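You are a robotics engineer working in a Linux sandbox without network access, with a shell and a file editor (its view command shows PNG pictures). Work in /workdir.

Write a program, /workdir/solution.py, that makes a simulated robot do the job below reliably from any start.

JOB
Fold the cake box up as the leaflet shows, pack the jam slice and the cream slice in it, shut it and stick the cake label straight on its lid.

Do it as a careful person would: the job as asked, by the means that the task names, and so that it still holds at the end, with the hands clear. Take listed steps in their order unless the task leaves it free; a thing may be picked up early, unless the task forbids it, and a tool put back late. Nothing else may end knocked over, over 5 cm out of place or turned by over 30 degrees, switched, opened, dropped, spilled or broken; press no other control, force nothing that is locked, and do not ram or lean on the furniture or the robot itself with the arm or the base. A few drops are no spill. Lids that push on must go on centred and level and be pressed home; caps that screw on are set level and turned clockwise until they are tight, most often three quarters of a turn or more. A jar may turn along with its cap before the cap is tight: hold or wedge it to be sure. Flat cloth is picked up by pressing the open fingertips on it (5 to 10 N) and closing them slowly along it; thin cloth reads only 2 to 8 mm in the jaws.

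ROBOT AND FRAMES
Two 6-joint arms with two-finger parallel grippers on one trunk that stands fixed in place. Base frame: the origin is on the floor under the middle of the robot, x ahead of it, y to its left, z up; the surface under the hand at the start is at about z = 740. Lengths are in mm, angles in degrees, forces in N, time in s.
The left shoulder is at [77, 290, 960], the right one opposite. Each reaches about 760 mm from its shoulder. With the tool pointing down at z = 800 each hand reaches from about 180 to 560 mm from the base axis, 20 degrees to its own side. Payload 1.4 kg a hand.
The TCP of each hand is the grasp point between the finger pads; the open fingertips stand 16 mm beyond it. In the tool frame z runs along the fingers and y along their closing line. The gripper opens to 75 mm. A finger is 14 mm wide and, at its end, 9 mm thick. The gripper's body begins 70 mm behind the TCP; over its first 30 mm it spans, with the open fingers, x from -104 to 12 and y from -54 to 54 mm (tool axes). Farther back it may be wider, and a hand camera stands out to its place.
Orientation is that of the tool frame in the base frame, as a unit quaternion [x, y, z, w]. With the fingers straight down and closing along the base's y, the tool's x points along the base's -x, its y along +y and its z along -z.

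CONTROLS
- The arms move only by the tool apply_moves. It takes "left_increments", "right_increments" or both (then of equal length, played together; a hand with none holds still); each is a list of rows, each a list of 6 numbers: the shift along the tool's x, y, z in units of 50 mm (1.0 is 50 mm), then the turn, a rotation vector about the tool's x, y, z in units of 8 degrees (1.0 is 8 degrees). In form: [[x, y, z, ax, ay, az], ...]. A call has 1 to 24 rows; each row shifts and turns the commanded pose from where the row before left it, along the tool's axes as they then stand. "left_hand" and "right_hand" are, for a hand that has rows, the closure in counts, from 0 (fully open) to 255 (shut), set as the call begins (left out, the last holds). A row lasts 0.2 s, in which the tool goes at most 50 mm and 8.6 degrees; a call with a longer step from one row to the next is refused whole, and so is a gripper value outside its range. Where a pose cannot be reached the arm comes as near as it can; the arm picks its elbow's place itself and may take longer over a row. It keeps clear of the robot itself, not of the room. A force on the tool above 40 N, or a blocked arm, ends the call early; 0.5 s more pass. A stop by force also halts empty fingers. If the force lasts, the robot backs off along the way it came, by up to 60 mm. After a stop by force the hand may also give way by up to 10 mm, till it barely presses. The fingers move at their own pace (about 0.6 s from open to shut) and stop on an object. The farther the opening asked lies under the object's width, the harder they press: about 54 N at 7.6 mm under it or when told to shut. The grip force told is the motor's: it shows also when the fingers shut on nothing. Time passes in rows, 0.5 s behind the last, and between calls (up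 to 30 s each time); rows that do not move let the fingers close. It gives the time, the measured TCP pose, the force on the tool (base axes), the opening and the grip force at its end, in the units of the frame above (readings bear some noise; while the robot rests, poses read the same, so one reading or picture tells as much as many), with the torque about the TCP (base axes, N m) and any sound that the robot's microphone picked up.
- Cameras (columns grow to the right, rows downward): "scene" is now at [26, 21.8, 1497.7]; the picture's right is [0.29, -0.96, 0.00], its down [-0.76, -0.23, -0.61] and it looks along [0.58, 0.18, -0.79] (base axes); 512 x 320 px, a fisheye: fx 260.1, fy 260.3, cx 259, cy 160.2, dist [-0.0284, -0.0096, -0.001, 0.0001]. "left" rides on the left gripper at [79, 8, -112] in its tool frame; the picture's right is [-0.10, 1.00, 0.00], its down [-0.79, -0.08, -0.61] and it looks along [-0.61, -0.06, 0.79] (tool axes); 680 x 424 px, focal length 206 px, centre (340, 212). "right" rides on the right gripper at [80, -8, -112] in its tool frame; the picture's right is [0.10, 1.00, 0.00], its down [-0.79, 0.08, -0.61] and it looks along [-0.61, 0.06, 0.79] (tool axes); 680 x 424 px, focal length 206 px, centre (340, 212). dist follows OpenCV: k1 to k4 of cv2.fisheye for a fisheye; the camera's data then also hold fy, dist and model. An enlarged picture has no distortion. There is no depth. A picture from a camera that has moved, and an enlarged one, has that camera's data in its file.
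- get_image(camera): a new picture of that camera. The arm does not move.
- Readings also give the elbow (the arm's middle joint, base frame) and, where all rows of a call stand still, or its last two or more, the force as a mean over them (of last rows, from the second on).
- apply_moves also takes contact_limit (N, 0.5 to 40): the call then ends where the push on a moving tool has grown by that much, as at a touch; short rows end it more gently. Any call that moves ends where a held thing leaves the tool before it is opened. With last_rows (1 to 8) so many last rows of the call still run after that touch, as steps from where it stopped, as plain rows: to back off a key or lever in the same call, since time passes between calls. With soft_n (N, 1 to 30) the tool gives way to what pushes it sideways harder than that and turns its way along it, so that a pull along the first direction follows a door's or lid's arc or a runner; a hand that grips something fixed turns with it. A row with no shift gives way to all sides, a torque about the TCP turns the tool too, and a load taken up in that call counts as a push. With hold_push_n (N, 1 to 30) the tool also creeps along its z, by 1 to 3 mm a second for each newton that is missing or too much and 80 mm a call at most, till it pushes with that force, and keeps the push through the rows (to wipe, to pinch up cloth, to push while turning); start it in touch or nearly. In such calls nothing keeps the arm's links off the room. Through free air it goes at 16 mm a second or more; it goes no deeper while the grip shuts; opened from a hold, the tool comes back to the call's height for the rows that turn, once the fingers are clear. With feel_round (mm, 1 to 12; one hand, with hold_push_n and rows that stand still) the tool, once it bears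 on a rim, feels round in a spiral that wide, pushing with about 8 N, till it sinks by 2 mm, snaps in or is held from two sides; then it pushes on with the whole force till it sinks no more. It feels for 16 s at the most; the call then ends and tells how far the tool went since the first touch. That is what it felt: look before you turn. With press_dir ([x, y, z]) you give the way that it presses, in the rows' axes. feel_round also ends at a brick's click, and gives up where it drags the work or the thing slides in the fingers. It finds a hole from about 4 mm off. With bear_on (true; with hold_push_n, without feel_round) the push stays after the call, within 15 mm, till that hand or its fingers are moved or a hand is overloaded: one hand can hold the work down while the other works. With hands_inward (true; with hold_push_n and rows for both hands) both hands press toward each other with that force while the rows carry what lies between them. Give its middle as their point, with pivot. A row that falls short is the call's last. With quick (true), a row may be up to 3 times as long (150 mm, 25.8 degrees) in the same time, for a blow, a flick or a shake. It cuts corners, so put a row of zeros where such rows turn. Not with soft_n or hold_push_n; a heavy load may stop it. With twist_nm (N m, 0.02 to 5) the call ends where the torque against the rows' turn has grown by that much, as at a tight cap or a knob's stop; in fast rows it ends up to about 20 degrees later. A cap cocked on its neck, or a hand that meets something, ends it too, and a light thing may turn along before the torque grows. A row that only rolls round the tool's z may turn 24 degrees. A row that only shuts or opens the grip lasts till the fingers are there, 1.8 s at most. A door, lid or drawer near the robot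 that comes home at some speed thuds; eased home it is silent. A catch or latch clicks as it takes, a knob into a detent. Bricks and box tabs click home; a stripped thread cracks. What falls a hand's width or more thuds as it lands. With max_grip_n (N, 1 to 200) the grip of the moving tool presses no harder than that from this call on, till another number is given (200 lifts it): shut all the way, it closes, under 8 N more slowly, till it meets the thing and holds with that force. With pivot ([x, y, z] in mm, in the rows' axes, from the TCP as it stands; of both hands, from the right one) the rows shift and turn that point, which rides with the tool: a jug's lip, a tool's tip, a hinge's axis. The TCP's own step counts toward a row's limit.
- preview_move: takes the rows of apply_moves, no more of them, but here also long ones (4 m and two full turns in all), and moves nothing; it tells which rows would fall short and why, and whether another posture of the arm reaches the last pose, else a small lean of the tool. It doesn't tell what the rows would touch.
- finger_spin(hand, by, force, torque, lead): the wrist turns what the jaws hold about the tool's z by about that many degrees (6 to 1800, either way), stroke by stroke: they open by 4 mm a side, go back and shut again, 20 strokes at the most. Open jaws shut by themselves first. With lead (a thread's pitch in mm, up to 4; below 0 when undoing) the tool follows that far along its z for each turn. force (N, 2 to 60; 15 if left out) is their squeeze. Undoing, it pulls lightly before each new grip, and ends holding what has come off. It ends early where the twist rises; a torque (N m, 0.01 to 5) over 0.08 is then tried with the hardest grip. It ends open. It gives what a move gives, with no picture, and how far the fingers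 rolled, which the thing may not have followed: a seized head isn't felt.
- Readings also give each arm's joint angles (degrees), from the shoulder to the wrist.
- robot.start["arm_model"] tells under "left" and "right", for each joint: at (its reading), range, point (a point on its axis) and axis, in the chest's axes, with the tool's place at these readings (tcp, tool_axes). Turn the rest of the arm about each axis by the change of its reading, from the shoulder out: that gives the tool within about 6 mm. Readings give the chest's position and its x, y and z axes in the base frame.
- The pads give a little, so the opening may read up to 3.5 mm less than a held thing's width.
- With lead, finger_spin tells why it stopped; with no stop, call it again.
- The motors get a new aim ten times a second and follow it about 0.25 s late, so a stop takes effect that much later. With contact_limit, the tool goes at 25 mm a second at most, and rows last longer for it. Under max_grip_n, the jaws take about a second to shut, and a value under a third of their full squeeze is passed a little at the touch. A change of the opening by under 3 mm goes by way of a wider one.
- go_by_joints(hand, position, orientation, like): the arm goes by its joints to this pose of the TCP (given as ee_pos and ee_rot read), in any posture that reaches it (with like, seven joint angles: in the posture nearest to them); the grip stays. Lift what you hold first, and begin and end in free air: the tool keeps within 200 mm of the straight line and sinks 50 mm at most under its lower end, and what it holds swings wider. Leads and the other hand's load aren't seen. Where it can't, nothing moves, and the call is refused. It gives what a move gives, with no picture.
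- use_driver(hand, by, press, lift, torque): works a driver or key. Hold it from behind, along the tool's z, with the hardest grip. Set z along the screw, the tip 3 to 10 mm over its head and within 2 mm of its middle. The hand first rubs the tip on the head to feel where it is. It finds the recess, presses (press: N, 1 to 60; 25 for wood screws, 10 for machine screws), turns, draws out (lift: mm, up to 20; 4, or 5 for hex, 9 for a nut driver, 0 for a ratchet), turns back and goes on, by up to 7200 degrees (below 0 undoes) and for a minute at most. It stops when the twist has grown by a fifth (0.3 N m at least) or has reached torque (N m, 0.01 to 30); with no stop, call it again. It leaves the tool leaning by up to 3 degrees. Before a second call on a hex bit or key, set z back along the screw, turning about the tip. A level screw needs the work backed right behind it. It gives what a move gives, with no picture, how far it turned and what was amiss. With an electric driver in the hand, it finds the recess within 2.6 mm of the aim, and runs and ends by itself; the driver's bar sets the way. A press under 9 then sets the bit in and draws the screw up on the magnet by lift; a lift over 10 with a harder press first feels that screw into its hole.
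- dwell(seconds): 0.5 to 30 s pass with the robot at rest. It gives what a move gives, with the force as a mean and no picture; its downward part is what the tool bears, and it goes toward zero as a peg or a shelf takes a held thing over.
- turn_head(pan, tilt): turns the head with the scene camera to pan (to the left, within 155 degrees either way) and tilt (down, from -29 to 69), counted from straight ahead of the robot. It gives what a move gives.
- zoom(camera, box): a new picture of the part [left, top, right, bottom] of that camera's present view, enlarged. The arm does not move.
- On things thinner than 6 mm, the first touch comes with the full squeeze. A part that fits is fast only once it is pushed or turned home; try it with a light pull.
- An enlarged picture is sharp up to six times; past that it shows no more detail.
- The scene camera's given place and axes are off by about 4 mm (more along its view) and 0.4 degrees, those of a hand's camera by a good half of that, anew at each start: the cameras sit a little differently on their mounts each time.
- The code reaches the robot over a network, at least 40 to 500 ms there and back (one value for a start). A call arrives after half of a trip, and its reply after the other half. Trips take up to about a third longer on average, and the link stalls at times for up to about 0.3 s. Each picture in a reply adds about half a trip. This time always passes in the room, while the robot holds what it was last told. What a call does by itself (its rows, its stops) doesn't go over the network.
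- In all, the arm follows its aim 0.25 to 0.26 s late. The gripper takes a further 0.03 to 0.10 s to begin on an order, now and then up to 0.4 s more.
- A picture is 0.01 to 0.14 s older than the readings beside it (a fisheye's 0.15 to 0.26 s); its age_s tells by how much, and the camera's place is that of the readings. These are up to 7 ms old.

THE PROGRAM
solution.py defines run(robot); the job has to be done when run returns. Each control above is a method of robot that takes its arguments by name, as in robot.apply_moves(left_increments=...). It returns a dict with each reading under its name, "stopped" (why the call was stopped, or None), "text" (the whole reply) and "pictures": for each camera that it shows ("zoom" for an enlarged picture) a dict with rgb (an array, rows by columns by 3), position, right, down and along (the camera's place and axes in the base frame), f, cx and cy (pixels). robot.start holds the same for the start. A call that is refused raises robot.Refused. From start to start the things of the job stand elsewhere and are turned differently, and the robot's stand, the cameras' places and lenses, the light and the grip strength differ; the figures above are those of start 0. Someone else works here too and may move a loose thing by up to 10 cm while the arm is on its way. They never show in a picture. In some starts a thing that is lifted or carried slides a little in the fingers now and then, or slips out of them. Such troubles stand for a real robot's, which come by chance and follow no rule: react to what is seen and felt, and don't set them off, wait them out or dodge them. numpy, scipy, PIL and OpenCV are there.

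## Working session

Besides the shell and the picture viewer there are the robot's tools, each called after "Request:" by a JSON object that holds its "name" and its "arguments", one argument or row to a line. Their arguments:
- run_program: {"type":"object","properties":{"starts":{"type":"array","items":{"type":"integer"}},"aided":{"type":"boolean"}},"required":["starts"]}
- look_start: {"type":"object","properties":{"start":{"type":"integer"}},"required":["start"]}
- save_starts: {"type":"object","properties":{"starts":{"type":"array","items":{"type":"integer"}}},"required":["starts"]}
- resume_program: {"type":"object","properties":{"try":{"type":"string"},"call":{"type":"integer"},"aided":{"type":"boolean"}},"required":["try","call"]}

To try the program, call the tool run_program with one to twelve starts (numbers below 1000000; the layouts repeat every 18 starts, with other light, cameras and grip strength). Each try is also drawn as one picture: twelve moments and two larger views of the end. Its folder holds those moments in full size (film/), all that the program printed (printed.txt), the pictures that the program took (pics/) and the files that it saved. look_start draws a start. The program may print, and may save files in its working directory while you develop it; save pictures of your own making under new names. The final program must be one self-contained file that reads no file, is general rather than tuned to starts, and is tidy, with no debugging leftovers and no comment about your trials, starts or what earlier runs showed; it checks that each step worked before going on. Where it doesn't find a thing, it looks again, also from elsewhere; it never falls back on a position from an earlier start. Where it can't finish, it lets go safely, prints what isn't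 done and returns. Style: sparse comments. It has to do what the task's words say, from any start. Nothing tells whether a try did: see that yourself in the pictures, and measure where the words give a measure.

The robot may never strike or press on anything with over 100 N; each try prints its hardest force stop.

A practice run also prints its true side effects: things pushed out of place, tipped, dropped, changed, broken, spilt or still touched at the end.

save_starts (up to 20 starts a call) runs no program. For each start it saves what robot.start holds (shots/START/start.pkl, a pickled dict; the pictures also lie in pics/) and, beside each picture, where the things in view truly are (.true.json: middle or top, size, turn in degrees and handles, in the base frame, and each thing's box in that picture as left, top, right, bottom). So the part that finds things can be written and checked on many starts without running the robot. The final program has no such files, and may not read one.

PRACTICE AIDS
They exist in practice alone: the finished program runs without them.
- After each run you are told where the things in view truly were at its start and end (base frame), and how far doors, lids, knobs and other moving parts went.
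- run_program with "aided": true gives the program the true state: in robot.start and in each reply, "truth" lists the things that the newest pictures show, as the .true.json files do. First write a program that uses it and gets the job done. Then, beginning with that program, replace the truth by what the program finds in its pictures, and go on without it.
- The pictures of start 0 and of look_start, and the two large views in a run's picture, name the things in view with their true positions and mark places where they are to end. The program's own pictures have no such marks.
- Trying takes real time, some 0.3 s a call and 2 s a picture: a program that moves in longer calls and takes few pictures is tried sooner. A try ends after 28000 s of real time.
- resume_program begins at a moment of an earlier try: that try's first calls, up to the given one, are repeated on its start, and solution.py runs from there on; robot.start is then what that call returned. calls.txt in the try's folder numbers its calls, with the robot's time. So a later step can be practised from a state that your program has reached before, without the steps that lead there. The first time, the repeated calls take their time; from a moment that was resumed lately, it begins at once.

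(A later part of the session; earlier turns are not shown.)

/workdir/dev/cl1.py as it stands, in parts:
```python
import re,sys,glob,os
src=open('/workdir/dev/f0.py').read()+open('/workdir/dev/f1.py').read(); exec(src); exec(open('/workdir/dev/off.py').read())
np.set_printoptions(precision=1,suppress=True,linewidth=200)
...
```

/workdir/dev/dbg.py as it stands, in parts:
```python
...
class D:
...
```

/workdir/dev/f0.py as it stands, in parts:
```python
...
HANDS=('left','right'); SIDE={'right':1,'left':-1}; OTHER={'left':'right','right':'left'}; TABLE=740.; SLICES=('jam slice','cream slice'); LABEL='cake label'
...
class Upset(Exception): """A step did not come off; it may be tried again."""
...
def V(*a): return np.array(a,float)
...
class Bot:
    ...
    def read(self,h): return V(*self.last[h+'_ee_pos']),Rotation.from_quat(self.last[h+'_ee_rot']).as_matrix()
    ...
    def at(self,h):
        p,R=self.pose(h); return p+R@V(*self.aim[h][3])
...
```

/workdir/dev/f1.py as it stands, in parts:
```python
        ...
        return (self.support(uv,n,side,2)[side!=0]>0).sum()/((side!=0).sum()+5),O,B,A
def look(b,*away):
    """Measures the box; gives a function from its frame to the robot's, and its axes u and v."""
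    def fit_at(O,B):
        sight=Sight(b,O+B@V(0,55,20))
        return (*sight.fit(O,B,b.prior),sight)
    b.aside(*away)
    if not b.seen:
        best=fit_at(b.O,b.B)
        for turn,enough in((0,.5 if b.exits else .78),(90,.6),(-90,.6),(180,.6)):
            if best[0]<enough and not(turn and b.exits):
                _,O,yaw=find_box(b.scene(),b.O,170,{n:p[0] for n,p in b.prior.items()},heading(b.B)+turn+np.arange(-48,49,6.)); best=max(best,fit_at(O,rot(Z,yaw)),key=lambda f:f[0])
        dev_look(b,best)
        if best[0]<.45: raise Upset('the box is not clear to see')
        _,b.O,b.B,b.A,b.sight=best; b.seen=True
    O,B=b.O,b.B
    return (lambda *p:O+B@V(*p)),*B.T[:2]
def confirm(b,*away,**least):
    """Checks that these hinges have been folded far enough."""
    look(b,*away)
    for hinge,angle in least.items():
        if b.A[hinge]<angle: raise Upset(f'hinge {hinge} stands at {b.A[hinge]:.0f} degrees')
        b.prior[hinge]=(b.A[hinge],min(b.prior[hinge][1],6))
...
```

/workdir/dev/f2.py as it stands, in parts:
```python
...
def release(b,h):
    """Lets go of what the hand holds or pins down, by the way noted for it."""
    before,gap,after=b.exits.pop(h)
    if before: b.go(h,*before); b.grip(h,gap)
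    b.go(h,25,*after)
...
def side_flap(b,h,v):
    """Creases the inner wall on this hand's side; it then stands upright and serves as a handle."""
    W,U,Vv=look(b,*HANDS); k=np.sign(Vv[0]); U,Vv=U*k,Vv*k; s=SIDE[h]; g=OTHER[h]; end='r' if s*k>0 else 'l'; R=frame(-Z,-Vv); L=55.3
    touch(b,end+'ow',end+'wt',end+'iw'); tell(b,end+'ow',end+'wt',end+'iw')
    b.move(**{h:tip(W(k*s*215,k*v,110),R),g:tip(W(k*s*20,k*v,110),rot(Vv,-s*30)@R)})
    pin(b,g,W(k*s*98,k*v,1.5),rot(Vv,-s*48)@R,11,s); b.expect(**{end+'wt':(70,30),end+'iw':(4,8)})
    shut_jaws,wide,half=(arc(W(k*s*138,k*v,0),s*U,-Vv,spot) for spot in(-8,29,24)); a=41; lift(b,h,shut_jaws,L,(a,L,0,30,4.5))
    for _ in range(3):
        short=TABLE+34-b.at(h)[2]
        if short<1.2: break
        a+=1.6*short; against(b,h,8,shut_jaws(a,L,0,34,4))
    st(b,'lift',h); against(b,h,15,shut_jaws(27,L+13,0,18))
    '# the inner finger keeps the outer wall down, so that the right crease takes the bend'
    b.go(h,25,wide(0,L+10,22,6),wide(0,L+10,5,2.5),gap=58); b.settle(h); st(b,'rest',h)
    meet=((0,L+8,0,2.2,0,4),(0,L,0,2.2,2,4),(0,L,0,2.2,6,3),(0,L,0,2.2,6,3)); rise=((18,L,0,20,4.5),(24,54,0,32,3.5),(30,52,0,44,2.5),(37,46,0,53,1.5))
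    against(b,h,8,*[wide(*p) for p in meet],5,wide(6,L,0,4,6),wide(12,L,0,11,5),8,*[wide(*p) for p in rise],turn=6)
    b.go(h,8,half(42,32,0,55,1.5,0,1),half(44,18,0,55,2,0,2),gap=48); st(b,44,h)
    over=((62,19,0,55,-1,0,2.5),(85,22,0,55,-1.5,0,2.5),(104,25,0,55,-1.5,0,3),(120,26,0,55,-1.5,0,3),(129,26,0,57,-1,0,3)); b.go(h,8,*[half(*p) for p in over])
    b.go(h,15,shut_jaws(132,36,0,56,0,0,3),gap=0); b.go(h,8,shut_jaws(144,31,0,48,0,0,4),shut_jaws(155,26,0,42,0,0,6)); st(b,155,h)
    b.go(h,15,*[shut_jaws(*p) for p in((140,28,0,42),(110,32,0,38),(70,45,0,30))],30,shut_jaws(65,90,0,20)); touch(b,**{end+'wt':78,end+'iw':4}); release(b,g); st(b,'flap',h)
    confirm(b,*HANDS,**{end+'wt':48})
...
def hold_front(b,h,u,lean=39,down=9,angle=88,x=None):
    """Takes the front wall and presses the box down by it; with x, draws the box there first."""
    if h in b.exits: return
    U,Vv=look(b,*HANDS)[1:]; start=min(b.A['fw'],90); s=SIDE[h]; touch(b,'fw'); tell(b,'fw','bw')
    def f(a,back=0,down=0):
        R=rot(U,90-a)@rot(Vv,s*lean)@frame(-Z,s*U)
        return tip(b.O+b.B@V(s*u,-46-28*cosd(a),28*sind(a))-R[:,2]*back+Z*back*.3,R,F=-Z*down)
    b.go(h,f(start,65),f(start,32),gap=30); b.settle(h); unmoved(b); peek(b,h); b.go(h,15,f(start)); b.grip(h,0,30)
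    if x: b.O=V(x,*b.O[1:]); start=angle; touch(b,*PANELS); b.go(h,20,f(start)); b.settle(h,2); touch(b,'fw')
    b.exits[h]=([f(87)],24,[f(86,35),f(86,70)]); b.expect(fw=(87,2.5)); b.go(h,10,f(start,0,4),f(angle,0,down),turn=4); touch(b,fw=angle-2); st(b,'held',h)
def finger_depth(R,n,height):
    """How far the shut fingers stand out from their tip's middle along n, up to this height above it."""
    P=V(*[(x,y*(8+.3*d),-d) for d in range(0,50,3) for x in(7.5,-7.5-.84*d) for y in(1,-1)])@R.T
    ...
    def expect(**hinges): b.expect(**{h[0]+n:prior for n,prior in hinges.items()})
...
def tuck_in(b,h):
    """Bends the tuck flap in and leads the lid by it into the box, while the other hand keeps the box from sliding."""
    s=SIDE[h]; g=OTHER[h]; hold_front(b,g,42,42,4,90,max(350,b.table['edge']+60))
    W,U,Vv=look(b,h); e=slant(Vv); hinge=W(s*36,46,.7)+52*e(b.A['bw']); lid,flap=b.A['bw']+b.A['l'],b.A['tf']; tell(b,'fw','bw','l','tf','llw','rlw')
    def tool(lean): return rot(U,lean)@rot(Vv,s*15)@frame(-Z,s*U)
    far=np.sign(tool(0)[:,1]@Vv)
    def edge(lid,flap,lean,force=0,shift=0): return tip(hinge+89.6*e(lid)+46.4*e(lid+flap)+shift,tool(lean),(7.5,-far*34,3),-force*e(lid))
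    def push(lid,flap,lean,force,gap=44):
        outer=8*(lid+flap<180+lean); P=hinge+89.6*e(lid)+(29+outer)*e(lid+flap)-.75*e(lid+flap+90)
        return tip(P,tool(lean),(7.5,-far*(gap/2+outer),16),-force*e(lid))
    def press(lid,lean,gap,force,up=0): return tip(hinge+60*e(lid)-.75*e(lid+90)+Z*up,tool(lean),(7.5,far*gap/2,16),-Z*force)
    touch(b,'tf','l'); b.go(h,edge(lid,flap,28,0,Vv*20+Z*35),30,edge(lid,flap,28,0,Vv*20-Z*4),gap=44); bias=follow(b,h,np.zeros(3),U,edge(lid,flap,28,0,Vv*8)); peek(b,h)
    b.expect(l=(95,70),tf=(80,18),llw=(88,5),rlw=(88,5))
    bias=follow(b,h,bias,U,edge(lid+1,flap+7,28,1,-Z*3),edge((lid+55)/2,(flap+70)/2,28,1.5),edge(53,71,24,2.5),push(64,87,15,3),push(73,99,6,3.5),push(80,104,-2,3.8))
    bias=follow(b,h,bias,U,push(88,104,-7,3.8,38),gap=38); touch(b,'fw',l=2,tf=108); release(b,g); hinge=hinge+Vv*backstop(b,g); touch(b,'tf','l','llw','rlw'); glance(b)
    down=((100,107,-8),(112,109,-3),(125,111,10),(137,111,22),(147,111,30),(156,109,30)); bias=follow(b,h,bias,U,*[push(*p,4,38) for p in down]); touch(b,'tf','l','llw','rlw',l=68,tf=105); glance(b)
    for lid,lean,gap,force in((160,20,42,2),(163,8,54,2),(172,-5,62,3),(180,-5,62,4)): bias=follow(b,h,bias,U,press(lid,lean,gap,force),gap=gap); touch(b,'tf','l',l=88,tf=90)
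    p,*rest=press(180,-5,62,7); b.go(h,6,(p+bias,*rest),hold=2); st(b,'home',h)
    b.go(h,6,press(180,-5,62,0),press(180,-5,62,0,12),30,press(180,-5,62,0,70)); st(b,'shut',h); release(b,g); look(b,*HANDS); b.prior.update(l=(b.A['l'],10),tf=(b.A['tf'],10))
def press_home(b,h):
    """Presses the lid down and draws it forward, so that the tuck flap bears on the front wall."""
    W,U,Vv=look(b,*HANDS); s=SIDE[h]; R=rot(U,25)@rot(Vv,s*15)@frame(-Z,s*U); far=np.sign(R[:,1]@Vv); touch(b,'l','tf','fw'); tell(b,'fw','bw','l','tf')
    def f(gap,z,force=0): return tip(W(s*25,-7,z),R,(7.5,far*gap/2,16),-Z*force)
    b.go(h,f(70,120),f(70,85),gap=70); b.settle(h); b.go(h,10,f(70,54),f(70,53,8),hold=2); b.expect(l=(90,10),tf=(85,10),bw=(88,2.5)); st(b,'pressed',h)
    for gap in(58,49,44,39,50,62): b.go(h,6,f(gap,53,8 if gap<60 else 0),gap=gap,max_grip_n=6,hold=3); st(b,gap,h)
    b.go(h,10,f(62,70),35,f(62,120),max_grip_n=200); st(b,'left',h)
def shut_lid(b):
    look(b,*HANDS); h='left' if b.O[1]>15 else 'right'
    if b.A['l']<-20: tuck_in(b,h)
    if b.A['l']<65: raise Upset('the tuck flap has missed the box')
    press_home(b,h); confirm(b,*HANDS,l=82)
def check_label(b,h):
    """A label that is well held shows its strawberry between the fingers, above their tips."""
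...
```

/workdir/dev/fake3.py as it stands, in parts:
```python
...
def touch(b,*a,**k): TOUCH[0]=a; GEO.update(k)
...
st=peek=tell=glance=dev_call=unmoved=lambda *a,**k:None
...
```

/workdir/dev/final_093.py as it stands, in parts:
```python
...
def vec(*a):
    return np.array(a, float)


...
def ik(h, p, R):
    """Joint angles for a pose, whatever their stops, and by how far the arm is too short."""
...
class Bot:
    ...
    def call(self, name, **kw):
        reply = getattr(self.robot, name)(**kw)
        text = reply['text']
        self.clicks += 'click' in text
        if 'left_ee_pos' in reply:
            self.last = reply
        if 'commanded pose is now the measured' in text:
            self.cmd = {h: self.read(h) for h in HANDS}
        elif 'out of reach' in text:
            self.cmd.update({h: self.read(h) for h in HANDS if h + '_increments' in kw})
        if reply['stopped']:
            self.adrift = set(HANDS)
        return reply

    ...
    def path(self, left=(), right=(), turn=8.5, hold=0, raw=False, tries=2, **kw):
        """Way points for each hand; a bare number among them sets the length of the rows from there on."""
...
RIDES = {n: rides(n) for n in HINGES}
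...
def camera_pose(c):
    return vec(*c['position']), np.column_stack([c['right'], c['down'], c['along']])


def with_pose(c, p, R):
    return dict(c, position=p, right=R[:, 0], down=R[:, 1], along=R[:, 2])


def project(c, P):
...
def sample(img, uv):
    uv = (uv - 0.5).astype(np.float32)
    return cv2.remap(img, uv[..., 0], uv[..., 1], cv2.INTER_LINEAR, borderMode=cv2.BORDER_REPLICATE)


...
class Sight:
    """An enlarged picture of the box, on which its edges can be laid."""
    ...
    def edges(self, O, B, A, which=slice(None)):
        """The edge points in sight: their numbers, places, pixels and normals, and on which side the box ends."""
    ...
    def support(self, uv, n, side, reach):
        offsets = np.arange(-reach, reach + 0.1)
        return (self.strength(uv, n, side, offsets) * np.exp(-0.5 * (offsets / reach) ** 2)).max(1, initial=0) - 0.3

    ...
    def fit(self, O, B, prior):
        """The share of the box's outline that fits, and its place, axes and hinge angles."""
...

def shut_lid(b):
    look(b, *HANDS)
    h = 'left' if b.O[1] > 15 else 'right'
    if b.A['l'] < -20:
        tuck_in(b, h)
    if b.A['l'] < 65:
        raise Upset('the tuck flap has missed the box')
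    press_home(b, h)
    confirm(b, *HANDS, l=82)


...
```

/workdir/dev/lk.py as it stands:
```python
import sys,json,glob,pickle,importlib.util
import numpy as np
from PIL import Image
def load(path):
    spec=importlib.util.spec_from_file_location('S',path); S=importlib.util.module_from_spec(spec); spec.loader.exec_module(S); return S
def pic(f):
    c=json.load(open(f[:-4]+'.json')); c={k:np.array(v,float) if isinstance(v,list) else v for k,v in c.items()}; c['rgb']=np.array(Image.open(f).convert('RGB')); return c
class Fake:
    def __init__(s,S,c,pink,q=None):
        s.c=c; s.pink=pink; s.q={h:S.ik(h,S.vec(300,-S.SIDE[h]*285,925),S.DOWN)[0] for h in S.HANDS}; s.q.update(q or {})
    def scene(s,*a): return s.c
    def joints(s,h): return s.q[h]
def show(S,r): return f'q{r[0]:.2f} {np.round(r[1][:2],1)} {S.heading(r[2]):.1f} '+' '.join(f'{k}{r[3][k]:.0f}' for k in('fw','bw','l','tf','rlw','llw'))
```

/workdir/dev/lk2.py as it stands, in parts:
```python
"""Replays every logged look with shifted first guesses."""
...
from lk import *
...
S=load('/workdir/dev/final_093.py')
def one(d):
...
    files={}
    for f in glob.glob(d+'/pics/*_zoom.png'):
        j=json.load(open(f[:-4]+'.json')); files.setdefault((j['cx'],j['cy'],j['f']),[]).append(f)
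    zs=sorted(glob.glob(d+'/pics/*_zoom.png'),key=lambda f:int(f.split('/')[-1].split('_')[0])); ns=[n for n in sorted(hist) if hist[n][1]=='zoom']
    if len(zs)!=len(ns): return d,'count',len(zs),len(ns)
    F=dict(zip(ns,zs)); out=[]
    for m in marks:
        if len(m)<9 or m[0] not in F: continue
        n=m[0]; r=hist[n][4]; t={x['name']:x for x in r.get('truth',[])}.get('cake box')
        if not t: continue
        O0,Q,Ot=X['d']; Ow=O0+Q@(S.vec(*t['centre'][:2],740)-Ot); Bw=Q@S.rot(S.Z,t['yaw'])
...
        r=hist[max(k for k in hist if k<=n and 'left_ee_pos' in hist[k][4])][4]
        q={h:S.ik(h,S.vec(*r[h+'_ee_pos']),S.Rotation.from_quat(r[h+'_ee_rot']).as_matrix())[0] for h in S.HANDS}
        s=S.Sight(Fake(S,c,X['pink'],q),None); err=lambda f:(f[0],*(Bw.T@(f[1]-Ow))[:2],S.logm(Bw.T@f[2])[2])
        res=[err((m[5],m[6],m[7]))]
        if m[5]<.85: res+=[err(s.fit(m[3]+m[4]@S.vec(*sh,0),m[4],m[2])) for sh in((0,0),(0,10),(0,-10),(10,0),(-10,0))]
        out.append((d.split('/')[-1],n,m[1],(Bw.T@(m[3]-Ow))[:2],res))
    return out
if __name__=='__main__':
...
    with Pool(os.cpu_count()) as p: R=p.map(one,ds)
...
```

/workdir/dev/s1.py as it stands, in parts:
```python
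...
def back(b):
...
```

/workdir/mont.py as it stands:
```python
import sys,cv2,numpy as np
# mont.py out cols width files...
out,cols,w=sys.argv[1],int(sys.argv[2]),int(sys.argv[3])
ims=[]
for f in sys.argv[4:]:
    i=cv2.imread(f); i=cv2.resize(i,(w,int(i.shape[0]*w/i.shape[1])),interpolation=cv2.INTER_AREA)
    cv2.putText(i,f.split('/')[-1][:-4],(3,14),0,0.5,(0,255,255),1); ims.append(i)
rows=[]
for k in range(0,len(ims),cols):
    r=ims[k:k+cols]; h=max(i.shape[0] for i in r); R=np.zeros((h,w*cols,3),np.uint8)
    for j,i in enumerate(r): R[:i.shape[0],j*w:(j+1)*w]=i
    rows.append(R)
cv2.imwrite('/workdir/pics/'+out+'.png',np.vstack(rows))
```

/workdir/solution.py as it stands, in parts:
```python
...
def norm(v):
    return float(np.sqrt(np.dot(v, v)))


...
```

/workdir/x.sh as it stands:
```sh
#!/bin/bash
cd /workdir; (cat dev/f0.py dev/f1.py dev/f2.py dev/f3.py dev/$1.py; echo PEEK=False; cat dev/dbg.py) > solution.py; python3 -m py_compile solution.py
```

```bash
cd /workdir; cat > dev/lk3.py <<'E'
import sys,re,os; sys.path.insert(0,'/workdir/dev')
os.environ['OMP_NUM_THREADS']='1'
from lk import *
from multiprocessing import Pool
S=load('/workdir/dev/final_093.py')
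def one(d):
    marks,error,X=pickle.load(open(d+'/marks.pkl','rb')); hist={h[0]:h for h in pickle.load(open(d+'/hist.pkl','rb'))}
    zs=sorted(glob.glob(d+'/pics/*_zoom.png'),key=lambda f:int(f.split('/')[-1].split('_')[0])); F=dict(zip([n for n in sorted(hist) if hist[n][1]=='zoom'],zs))
    def sight(n):
        c=pic(F[n]); p,R=S.camera_pose(c); c=S.with_pose(c,p+X['eye'][0],X['eye'][1]@R)
        r=hist[max(k for k in hist if k<=n and 'left_ee_pos' in hist[k][4])][4]
        return S.Sight(Fake(S,c,X['pink'],{h:S.ik(h,S.vec(*r[h+'_ee_pos']),S.Rotation.from_quat(r[h+'_ee_rot']).as_matrix())[0] for h in S.HANDS}),None)
    def card(s,O,B):
        u,v=np.meshgrid(np.arange(-66,67,3.),np.arange(-30,37,3.)); return S.sample(s.card.astype(np.float32),S.project(s.c,O+np.stack([u,v,u*0+52],-1)@B.T)).mean()
    T=[m for m in marks if m[1]=='tuck_in']; A=[m for m in marks if m[1]=='shut_lid']
    if len(T)<2: return ''
    out=d.split('/')[-1]
    for m in(A[0],T[1]):
        s=sight(m[0])
        for l,tf in((93,84),(-62,46)):
            f=s.fit(m[6],m[7],{**m[2],'l':(l,8),'tf':(tf,8)}); out+=f' q{f[0]:.2f}'
        out+=f' card{card(s,m[6],m[7]):.2f} |'
    g=[m for m in marks if m[1]=='glance' and m[0]>T[0][0]][0]
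    for n in(T[0][0],g[0]):
        s=sight(n); uv,nn,side=s.edges(*T[0][6:9],S.RIDES['tf'])[2:]; k=side!=0; out+=f' {(s.support(uv,nn,side,4)[k]>0).sum()}/{k.sum()}'
    return out,F[g[0]]
if __name__=='__main__':
    ds=[d for r in sys.argv[1:] for d in sorted(glob.glob(f'/workdir/runs/{r}_start*'))]
    with Pool(2) as p: R=[r for r in p.map(one,ds) if r]
    for r in R: print(r[0])
    os.system('python3 /workdir/mont.py m 4 380 '+' '.join(r[1] for r in R[::4][:8]))
E
time python3 dev/lk3.py 089 090 091
```

```text
089_start0 q0.73 q0.97 card0.62 | q0.94 q0.54 card1.00 | 49/49 0/0
089_start10 q0.74 q0.97 card0.65 | q0.96 q0.55 card1.00 | 49/49 0/0
089_start11 q0.75 q0.87 card0.62 | q0.97 q0.55 card1.00 | 45/49 0/3
089_start12 q0.77 q0.94 card0.62 | q0.95 q0.55 card1.00 | 49/49 0/0
089_start15 q0.73 q0.96 card0.60 | q0.96 q0.55 card1.00 | 49/49 0/0
089_start16 q0.75 q0.98 card0.65 | q0.97 q0.56 card1.00 | 49/49 0/0
089_start17 q0.73 q0.94 card0.64 | q0.96 q0.55 card1.00 | 49/49 0/0
089_start2 q0.71 q0.84 card0.62 | q0.95 q0.54 card1.00 | 35/49 0/0
089_start3 q0.71 q0.90 card0.61 | q0.92 q0.52 card1.00 | 49/49 0/0
089_start5 q0.73 q0.87 card0.63 | q0.97 q0.55 card1.00 | 27/48 0/4
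089_start6 q0.72 q0.96 card0.63 | q0.96 q0.56 card1.00 | 49/49 0/0
089_start7 q0.72 q0.95 card0.60 | q0.97 q0.55 card1.00 | 49/49 0/0
090_start100 q0.74 q0.98 card0.63 | q0.97 q0.56 card1.00 | 49/49 0/0
090_start102 q0.76 q0.97 card0.62 | q0.97 q0.55 card1.00 | 49/49 0/0
090_start103 q0.72 q0.94 card0.61 | q0.97 q0.55 card1.00 | 49/49 0/0
090_start104 q0.74 q0.97 card0.65 | q0.94 q0.51 card1.00 | 48/48 0/0
090_start105 q0.73 q0.96 card0.63 | q0.94 q0.54 card1.00 | 49/49 0/0
090_start106 q0.74 q0.98 card0.65 | q0.97 q0.55 card1.00 | 49/49 0/0
090_start109 q0.73 q0.97 card0.62 | q0.97 q0.55 card1.00 | 49/49 0/0
090_start112 q0.74 q0.98 card0.65 | q0.96 q0.55 card1.00 | 48/49 0/0
090_start116 q0.70 q0.97 card0.60 | q0.92 q0.53 card1.00 | 47/47 0/0
090_start117 q0.76 q0.96 card0.61 | q0.95 q0.54 card1.00 | 49/49 0/0
091_start108 q0.72 q0.95 card0.62 | q0.95 q0.54 card1.00 | 49/49 0/0
091_start110 q0.72 q0.85 card0.60 | q0.95 q0.53 card1.00 | 42/49 0/0
091_start111 q0.70 q0.93 card0.61 | q0.94 q0.53 card1.00 | 49/49 0/0
091_start113 q0.72 q0.88 card0.64 | q0.96 q0.56 card1.00 | 27/48 0/4
091_start114 q0.76 q0.96 card0.60 | q0.95 q0.55 card1.00 | 49/49 0/0
091_start115 q0.75 q0.96 card0.60 | q0.96 q0.54 card1.00 | 49/49 0/0
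091_start119 q0.72 q0.90 card0.61 | q0.96 q0.56 card1.00 | 46/49 0/1
091_start121 q0.73 q0.97 card0.62 | q0.97 q0.55 card1.00 | 49/49 0/0
091_start122 q0.74 q0.95 card0.63 | q0.96 q0.53 card1.00 | 46/46 0/0
091_start125 q0.73 q0.96 card0.64 | q0.97 q0.55 card1.00 | 49/49 0/0
091_start134 q0.73 q0.95 card0.60 | q0.95 q0.54 card1.00 | 49/49 0/0
091_start135 q0.73 q0.95 card0.62 | q0.96 q0.54 card1.00 | 49/49 0/0
real	0m52.558s
user	1m28.499s
sys	0m1.904s
```

View /workdir/pics/m.png

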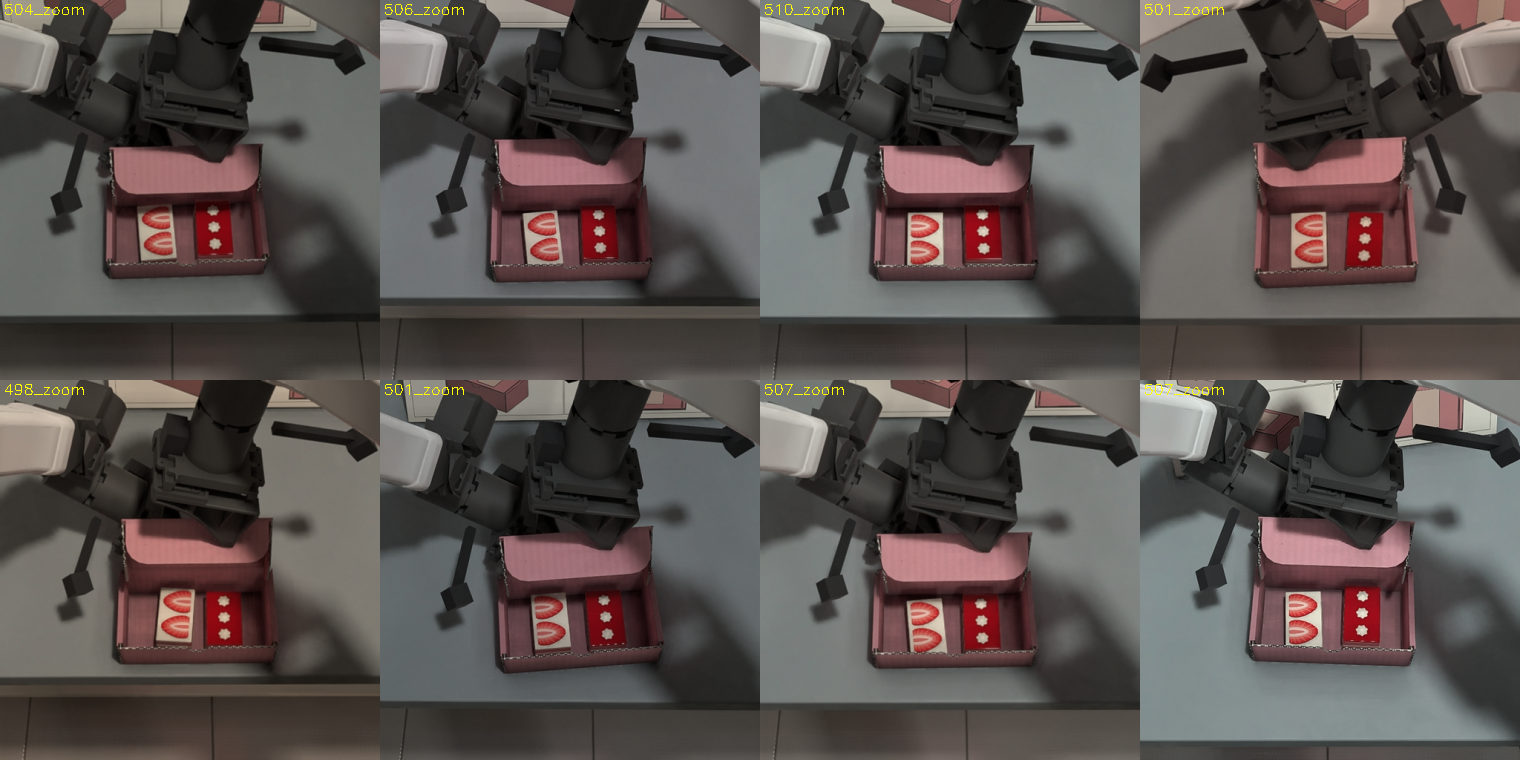

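```bash
cd /workdir; python3 - <<'E'
def sub(f,a,b):
    s=open(f).read(); assert s.count(a)==1,(f,a,s.count(a)); open(f,'w').write(s.replace(a,b))
sub('dev/f1.py','def look(b,*away):','def look(b,*away,least=.45):')
sub('dev/f1.py','''        sight=Sight(b,O+B@V(0,55,20))
        return (*sight.fit(O,B,b.prior),sight)
''','''        sight=Sight(b,O+B@V(0,55,20)); best=sight.fit(O,B,b.prior)
        '# the outline may settle on the wrong one of two parallel edges'
        for v in(10,-10):
            if best[0]<.78 and (other:=sight.fit(O+B[:,1]*v,B,b.prior))[0]>best[0]+.1: best=other
        return (*best,sight)
''')
sub('dev/f1.py','if best[0]<.45: raise','if best[0]<least: raise')
sub('dev/f2.py',"touch(b,fw=angle-2); st(b,'held',h)\n","touch(b,fw=angle-2); st(b,'held',h)\n    if x: b.O=b.O+(b.at(h)-b.O-b.B@V(s*u,-46,0))*(1,1,0)\n")
sub('dev/f2.py',"b.expect(l=(95,70),tf=(80,18),llw=(88,5),rlw=(88,5))","b.expect(l=(93,8),tf=(84,8))")
sub('dev/f2.py',"release(b,g); look(b,*HANDS); b.prior.update(l=(b.A['l'],10),tf=(b.A['tf'],10))","release(b,g)")
sub('dev/f2.py','''def shut_lid(b):
    look(b,*HANDS); h='left' if b.O[1]>15 else 'right'
    if b.A['l']<-20: tuck_in(b,h)
    if b.A['l']<65: raise Upset('the tuck flap has missed the box')
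    press_home(b,h); confirm(b,*HANDS,l=82)
''','''def lid_down(b):
    """Measures the box, and tells whether its lid covers the slices or has sprung back."""
    if b.prior['l'][0]>0:
        b.expect(l=(93,8),tf=(84,8),llw=(88,5),rlw=(88,5))
        with suppress(Upset):
            W=look(b,*HANDS,least=.82)[0]; mouth=V(*[[W(u,v,52) for u in range(-66,67,4)] for v in range(-30,37,4)])
            if sample(b.sight.card.astype(np.float32),project(b.sight.c,mouth)).mean()>.9: return True
    b.expect(l=(-58,15),tf=(46,8),llw=(90,12),rlw=(90,12)); look(b,*HANDS)
    return False
def shut_lid(b):
    down=lid_down(b); h='left' if b.O[1]>15 else 'right'
    if not down and b.A['l']<-20: tuck_in(b,h); down=lid_down(b)
    if not down: raise Upset('the tuck flap has missed the box')
    press_home(b,h); confirm(b,*HANDS,l=82)
''')
E
cat dev/fake3.py | cut -c1-200 | head -50
```

```text
"""dry run: python3 dev/fake3.py SHOT [from-step regex to print]"""
import sys,glob,os,pickle,json,collections,re
shot=int(sys.argv[1]); TRUTH={}
for f in glob.glob(f'/workdir/shots/{shot}/pics/*.true.json'):
    for t in json.load(open(f))['things']: TRUTH[t['name']]=t
last=pickle.load(open(f'/workdir/shots/{shot}/start.pkl','rb'))
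EDGE=[268,316,220,262,312,196,316,224,260,268,268,216,220,304,312,316,320,224][shot]
exec(''.join(open(f'/workdir/dev/f{i}.py').read() for i in range(4))); JP,JA,Q0,QLO,QHI,Rot=JOINT_AT,JOINT_AXIS,Q_REF,Q_MIN,Q_MAX,Rotation
exec(open('/workdir/dev/geo2.py').read())
ALL={}; STEP=['']; GEO={}; TOUCH=[()]
class Fake:
    class Refused(Exception): pass
    def __init__(s):
        s.cmd={h:(V(*last[h+'_ee_pos']),Rot.from_quat(last[h+'_ee_rot']).as_matrix()) for h in HANDS}; s.gap={h:last[h+'_finger_gap'] for h in HANDS}; s.start=s.rep(); s.rows=0
    def rep(s):
        r=dict(text='',stopped=None,clock=0,pictures={})
        for h in HANDS: p,R=s.cmd[h]; r.update({h+'_ee_pos':p,h+'_ee_rot':Rot.from_matrix(R).as_quat(),h+'_finger_gap':s.gap[h]})
        return r
    def apply_moves(s,**kw):
        W={}
        for h in HANDS:
            if h+'_hand' in kw: s.gap[h]=max(75*(1-kw[h+'_hand']/255),40*(kw.get('max_grip_n')==8 and 'side_wall' not in STEP[0]))
        for i in range(max(len(kw.get(h+'_increments',[])) for h in HANDS)):
            s.rows+=1
            for h in HANDS:
                if h+'_increments' in kw:
                    r=V(*kw[h+'_increments'][i]); p,R=s.cmd[h]; s.cmd[h]=(p+R@r[:3]*50,R@expm(r[3:]*8))
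                    if norm(r[:3])>1.001 or norm(r[3:])>1.075: W['step']=(0,i)
                    q,e=ik(h,*s.cmd[h]); m=np.minimum(q-QLO,QHI-q)
                    if e>.5 or m.min()<2: W[h+' reach']=min(W.get(h+' reach',(9,)),(round(float(m.min()-e),1),i,list(np.round(q).astype(int).tolist())))
        warn(W); r=s.rep()
        if 'side_wall' in STEP[0] and kw.get('max_grip_n')==5: r['text']='click'
        return r
    def __getattr__(s,n): return lambda **k:s.rep()
def dev_plan(b,T,kw):
    s=b.robot; W={}; cur={h:b.aim[h][:2] for h in HANDS}; gap={h:75*(1-kw[h+'_hand']/255) if h+'_hand' in kw else s.gap[h] for h in HANDS}
    def put(k,*v): W[k]=min(W.get(k,(99,)),v)
    for k in range(max(len(t) for t in T.values())):
        nx={h:T[h][min(k,len(T[h])-1)][:2] if h in T else cur[h] for h in HANDS}
        n=int(max(norm(nx[h][0]-cur[h][0])/25+norm(logm(nx[h][1]@cur[h][1].T))/12 for h in HANDS))+1
        for f in np.arange(1,n+1)/n:
            S={}; q={}
            for h in HANDS:
                q[h],e=ik(h,cur[h][0]*(1-f)+nx[h][0]*f,expm(logm(nx[h][1]@cur[h][1].T)*f)@cur[h][1]); S[h]=a=spheres(h,q[h],gap[h])
                if e>.5: put('P '+h+' reach',-round(e),k)
                m=len(WR)+len(BODY); z=a[:m,2]-a[:m,3]-742
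                if z.min()<4: put('P '+h+' table',round(z.min()),k,part(z.argmin()))
                d=deck(a)
                if d[0]<4: put('P '+h+' deck',round(d[0]),k,d[1])
                x=(a[:,0]+a[:,3]-np.maximum(a[:,2]-740,0)*.58).max()
```

```bash
cd /workdir; sed -i 's/b.expect(l=(93,8),tf=(84,8))$/b.expect(l=(93,8))/' dev/f2.py; grep -n "l=(93,8)" dev/f2.py | cut -c1-120
python3 - <<'E'
import pickle
for d in('089_start3','090_start112','089_start15'):
    H=pickle.load(open(f'/workdir/runs/{d}/hist.pkl','rb'))
    print(d,[[t['centre'] for t in h[4].get('truth',[]) if t['name']=='cake box'] for h in H[:4]])
E
python3 dev/mk.py dev; cat >> solution.py <<'E'
plain_look=look; MISSED=[]; FIRST=[]; plain_call=dev_call
def dev_call(b,name,kw,r):
    plain_call(b,name,kw,r)
    if not FIRST and hasattr(D,'box'): FIRST.append(V(*D.box['centre'][:2]))
def look(b,*away,**kw):
    out=plain_look(b,*away,**kw)
    if sys._getframe(1).f_code.co_name=='tuck_in' and not MISSED and min(norm(FIRST[0]-p) for p in((460,22),(453,-2),(320,-40)))>6:
        MISSED.append(1); b.A['l']+=24; b.A['tf']-=10; print('FORCED MISS')
    return out
E
python3 -c "compile(open('/workdir/solution.py').read(),'s','exec')"
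```

```text
305:    b.expect(l=(93,8))
322:        b.expect(l=(93,8),tf=(84,8),llw=(88,5),rlw=(88,5))
089_start3 [[[407.0, -41.0, 741.0]], [[407.0, -41.0, 741.0]], [[407.0, -41.0, 741.0]], [[407.0, -41.0, 741.0]]]
090_start112 [[[460.0, 22.0, 741.0]], [[460.0, 22.0, 741.0]], [[460.0, 22.0, 741.0]], [[460.0, 22.0, 741.0]]]
089_start15 [[[453.0, -2.0, 741.0]], [[453.0, -2.0, 741.0]], [[453.0, -2.0, 741.0]], [[453.0, -2.0, 741.0]]]
```

```bash
cd /workdir; sed -i 's/((460,22),(453,-2),(320,-40))/((460,22),(453,-2),(407,-41))/' solution.py; grep -c "407,-41" solution.py
```

```text
1
```

Request:
{"name": "run_program", "arguments": {
  "starts": [220,213,3,212,214,215,216,217,221,222,208,209],
  "aided": true
}}

```text
start 220: the program ran to its end; ended at 836 s after 548 calls; force stops 0; side effects: none; picture: runs/097_start220/film.png
truly, at the start (base frame, mm): cake box middle [460.0, 22.0, 741.0], turned -63.0 degrees; jam slice middle [529.0, 290.0, 753.0], turned -35.0 degrees; cake box inside top [464.0, 23.0, 742.0], turned -63.0 degrees; cream slice middle [421.0, 293.0, 753.0], turned 67.0 degrees; cake label middle [502.0, -325.0, 815.0], turned -66.0 degrees; cake box front wall middle [396.0, -10.0, 741.0], turned to 0.0 degrees (shut 90.0, open 0.0); cake box right front ear middle [443.0, -102.0, 741.0], turned to -0.0 degrees (shut 90.0, open 0.0); cake box left front ear middle [351.0, 82.0, 741.0], turned to -0.0 degrees (shut 90.0, open 0.0); cake box right outer wall middle [510.0, -78.0, 741.0], turned to -0.0 degrees (shut 90.0, open 0.0); cake box right wall top middle [523.0, -104.0, 741.0], turned to -0.0 degrees (shut 90.0, open 0.0); cake box right inner wall middle [535.0, -129.0, 741.0], turned to -0.0 degrees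 (shut 90.0, open 0.0); cake box left outer wall middle [410.0, 122.0, 741.0], turned to -0.0 degrees (shut 90.0, open 0.0); cake box right back ear middle [569.0, -39.0, 741.0], turned to 0.0 degrees (shut 90.0, open 0.0); cake box back wall middle [524.0, 54.0, 741.0], turned to -0.0 degrees (shut 90.0, open 0.0); cake box left wall top middle [397.0, 147.0, 741.0], turned to -0.0 degrees (shut 90.0, open 0.0); label feeder middle [545.0, -306.0, 777.0], turned -66.0 degrees
truly, at the end (base frame, mm): cake box middle [391.0, 57.0, 741.0], turned -91.0 degrees; jam slice middle [387.0, 22.0, 755.0], turned -7.0 degrees; cream slice middle [391.0, 88.0, 755.0], turned -2.0 degrees; cake label middle [386.0, 36.0, 792.0], turned -92.0 degrees; cake box left wall top middle [393.0, 141.0, 793.0], turned to 92.9 degrees (shut 90.0, open 0.0); cake box left front ear middle [365.0, 141.0, 767.0], turned to 89.3 degrees (shut 90.0, open 0.0); cake box left outer wall middle [393.0, 143.0, 767.0], turned to 89.5 degrees (shut 90.0, open 0.0); cake box left inner wall middle [393.0, 138.0, 767.0], turned to 86.3 degrees (shut 90.0, open 0.0); cake box left lid wing middle [395.0, 132.0, 772.0], turned to 96.8 degrees (shut 90.0, open 0.0); cake box front wall middle [343.0, 58.0, 767.0], turned to 85.0 degrees (shut 90.0, open 0.0); cake box lid middle [394.0, 57.0, 791.0], turned to 94.0 degrees (shut 90.0, open 0.0); cake box tuck flap middle [348.0, 58.0, 766.0], turned to 85.1 degrees (shut 90.0, open 0.0); label feeder middle [545.0, -306.0, 777.0], turned -66.0 degrees; cake box right wall top middle [389.0, -27.0, 793.0], turned to 91.2 degrees (shut 90.0, open 0.0); cake box right front ear middle [360.0, -26.0, 767.0], turned to 89.3 degrees (shut 90.0, open 0.0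); cake box right outer wall middle [389.0, -29.0, 767.0], turned to 89.4 degrees (shut 90.0, open 0.0)
truly, parts that move: cake box front wall turns from 90 (shut) to 0 (open) degrees: 0 at the start, 0 to 154 on the way, 85 at the end; cake box right front ear turns from 90 (shut) to 0 (open) degrees: -0 at the start, -41 to 172 on the way, 89.3 at the end; cake box left front ear turns from 90 (shut) to 0 (open) degrees: -0 at the start, -41 to 172 on the way, 89.3 at the end; cake box right outer wall turns from 90 (shut) to 0 (open) degrees: -0 at the start, -0.1 to 90.1 on the way, 89.4 at the end; cake box right wall top turns from 90 (shut) to 0 (open) degrees: -0 at the start, -0 to 149.6 on the way, 91.2 at the end; cake box right inner wall turns from 90 (shut) to 0 (open) degrees: -0 at the start, -2.2 to 102.8 on the way, 88 at the end; cake box left outer wall turns from 90 (shut) to 0 (open) degrees: -0 at the start, -0.3 to 90.1 on the way, 89.5 at the end; cake box right back ear turns from 90 (shut) to 0 (open) degrees: 0 at the start, -11.4 to 172 on the way, 89.4 at the end
548; 835; ; make_room@38: the cream slice has been moved

start 213: the program ran to its end; ended at 1111 s after 561 calls; force stops 0; side effects: none; picture: runs/097_start213/film.png
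truly, at the start (base frame, mm): cake box middle [453.0, -2.0, 741.0], turned -122.0 degrees; jam slice middle [392.0, 184.0, 753.0], turned -40.0 degrees; cake box inside top [457.0, -4.0, 742.0], turned -122.0 degrees; cream slice middle [605.0, 166.0, 755.0], turned -84.0 degrees; cake label middle [537.0, -475.0, 815.0], turned -76.0 degrees; cake box right inner wall middle [364.0, -144.0, 741.0], turned to -0.0 degrees (shut 90.0, open 0.0); cake box right wall top middle [379.0, -121.0, 741.0], turned to -0.0 degrees (shut 90.0, open 0.0); cake box right front ear middle [339.0, -52.0, 741.0], turned to -0.0 degrees (shut 90.0, open 0.0); cake box right outer wall middle [394.0, -97.0, 741.0], turned to -0.0 degrees (shut 90.0, open 0.0); cake box right back ear middle [458.0, -126.0, 741.0], turned to 0.0 degrees (shut 90.0, open 0.0); cake box front wall middle [393.0, 36.0, 741.0], turned to -0.0 degrees (shut 90.0, open 0.0); cake box left front ear middle [449.0, 123.0, 741.0], turned to -0.0 degrees (shut 90.0, open 0.0); cake box right lid wing middle [524.0, -160.0, 741.0], turned to 0.0 degrees (shut 90.0, open 0.0); cake box back wall middle [515.0, -40.0, 741.0], turned to 0.0 degrees (shut 90.0, open 0.0); cake box left outer wall middle [513.0, 93.0, 741.0], turned to -0.0 degrees (shut 90.0, open 0.0); cake box left wall top middle [528.0, 117.0, 741.0], turned to -0.0 degrees (shut 90.0, open 0.0)
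truly, at the end (base frame, mm): cream slice middle [383.0, 9.0, 755.0], turned 2.0 degrees; cake label middle [537.0, -475.0, 815.0], turned -77.0 degrees; cake box right wall top middle [388.0, -106.0, 793.0], turned to 92.7 degrees (shut 90.0, open 0.0); cake box right outer wall middle [388.0, -108.0, 767.0], turned to 89.5 degrees (shut 90.0, open 0.0); cake box right lid wing middle [390.0, -96.0, 772.0], turned to 101.4 degrees (shut 90.0, open 0.0); cake box left wall top middle [387.0, 61.0, 793.0], turned to 92.5 degrees (shut 90.0, open 0.0); cake box left outer wall middle [386.0, 64.0, 767.0], turned to 89.5 degrees (shut 90.0, open 0.0); cake box left inner wall middle [387.0, 59.0, 768.0], turned to 86.7 degrees (shut 90.0, open 0.0); cake box left lid wing middle [389.0, 53.0, 772.0], turned to 98.1 degrees (shut 90.0, open 0.0); cake box lid middle [389.0, -22.0, 791.0], turned to 93.8 degrees (shut 90.0, open 0.0); cake box front wall middle [339.0, -23.0, 767.0], turned to 86.0 degrees (shut 90.0, open 0.0); cake box tuck flap middle [344.0, -23.0, 766.0], turned to 85.4 degrees (shut 90.0, open 0.0); label feeder middle [583.0, -463.0, 777.0], turned -76.0 degrees
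truly, parts that move: cake box right inner wall turns from 90 (shut) to 0 (open) degrees: -0 at the start, -0 to 106.9 on the way, 86.5 at the end; cake box right wall top turns from 90 (shut) to 0 (open) degrees: -0 at the start, -0 to 147.2 on the way, 92.7 at the end; cake box right front ear turns from 90 (shut) to 0 (open) degrees: -0 at the start, -61.1 to 172 on the way, 89.3 at the end; cake box right outer wall turns from 90 (shut) to 0 (open) degrees: -0 at the start, -0.1 to 90.3 on the way, 89.5 at the end; cake box right back ear turns from 90 (shut) to 0 (open) degrees: 0 at the start, -13.6 to 172 on the way, 89.4 at the end; cake box front wall turns from 90 (shut) to 0 (open) degrees: -0 at the start, -0 to 160.1 on the way, 86 at the end; cake box left front ear turns from 90 (shut) to 0 (open) degrees: -0 at the start, -61.1 to 172 on the way, 89.3 at the end; cake box right lid wing turns from 90 (shut) to 0 (open) degrees: 0 at the start, 0 to 172 on the way, 101.4 at the end
561; 1111; ; lay_label@514: the label is not in the fingers; lay_label@536: the label is not in the fingers; lay_label@557: the label is not in the fingers; Not done: sticking the label on (the label is not in the fingers)

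start 3: the program ran to its end; ended at 806 s after 558 calls; force stops 0; side effects: none; picture: runs/097_start3/film.png
truly, at the start (base frame, mm): cake box middle [407.0, -41.0, 741.0], turned -89.0 degrees; jam slice middle [354.0, 199.0, 753.0], turned -63.0 degrees; cake box inside top [411.0, -41.0, 742.0], turned -89.0 degrees; cream slice middle [621.0, 228.0, 753.0], turned -139.0 degrees; cake label middle [468.0, -371.0, 815.0], turned -108.0 degrees; cake box right front ear middle [339.0, -145.0, 741.0], turned to -0.0 degrees (shut 90.0, open 0.0); cake box left front ear middle [335.0, 61.0, 741.0], turned to -0.0 degrees (shut 90.0, open 0.0); cake box right outer wall middle [409.0, -153.0, 741.0], turned to -0.0 degrees (shut 90.0, open 0.0); cake box right wall top middle [409.0, -181.0, 741.0], turned to -0.0 degrees (shut 90.0, open 0.0); cake box front wall middle [335.0, -42.0, 741.0], turned to 0.0 degrees (shut 90.0, open 0.0); cake box right inner wall middle [410.0, -209.0, 741.0], turned to -0.0 degrees (shut 90.0, open 0.0); cake box left outer wall middle [405.0, 71.0, 741.0], turned to -0.0 degrees (shut 90.0, open 0.0); cake box left wall top middle [405.0, 99.0, 741.0], turned to -0.0 degrees (shut 90.0, open 0.0); cake box left inner wall middle [404.0, 127.0, 741.0], turned to -0.0 degrees (shut 90.0, open 0.0); cake box right back ear middle [479.0, -143.0, 741.0], turned to 0.0 degrees (shut 90.0, open 0.0); cake box left back ear middle [475.0, 63.0, 741.0], turned to 0.0 degrees (shut 90.0, open 0.0)
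truly, at the end (base frame, mm): cake box middle [354.0, -27.0, 741.0], turned -89.0 degrees; cream slice middle [349.0, 3.0, 755.0], turned -179.0 degrees; cake label middle [355.0, -49.0, 792.0], turned -89.0 degrees; cake box right wall top middle [356.0, -111.0, 793.0], turned to 91.7 degrees (shut 90.0, open 0.0); cake box right front ear middle [328.0, -111.0, 766.0], turned to 89.3 degrees (shut 90.0, open 0.0); cake box right outer wall middle [356.0, -113.0, 767.0], turned to 89.4 degrees (shut 90.0, open 0.0); cake box right inner wall middle [356.0, -108.0, 768.0], turned to 87.5 degrees (shut 90.0, open 0.0); cake box right lid wing middle [358.0, -103.0, 772.0], turned to 96.6 degrees (shut 90.0, open 0.0); cake box left wall top middle [353.0, 56.0, 793.0], turned to 90.2 degrees (shut 90.0, open 0.0); label feeder middle [513.0, -386.0, 777.0], turned -108.0 degrees; cake box left front ear middle [326.0, 56.0, 766.0], turned to 89.3 degrees (shut 90.0, open 0.0); cake box left outer wall middle [353.0, 59.0, 767.0], turned to 89.4 degrees (shut 90.0, open 0.0); cake box left inner wall middle [353.0, 54.0, 768.0], turned to 89.0 degrees (shut 90.0, open 0.0); cake box left lid wing middle [356.0, 48.0, 772.0], turned to 96.9 degrees (shut 90.0, open 0.0); cake box lid middle [357.0, -27.0, 791.0], turned to 94.3 degrees (shut 90.0, open 0.0); cake box front wall middle [307.0, -28.0, 767.0], turned to 86.7 degrees (shut 90.0, open 0.0)
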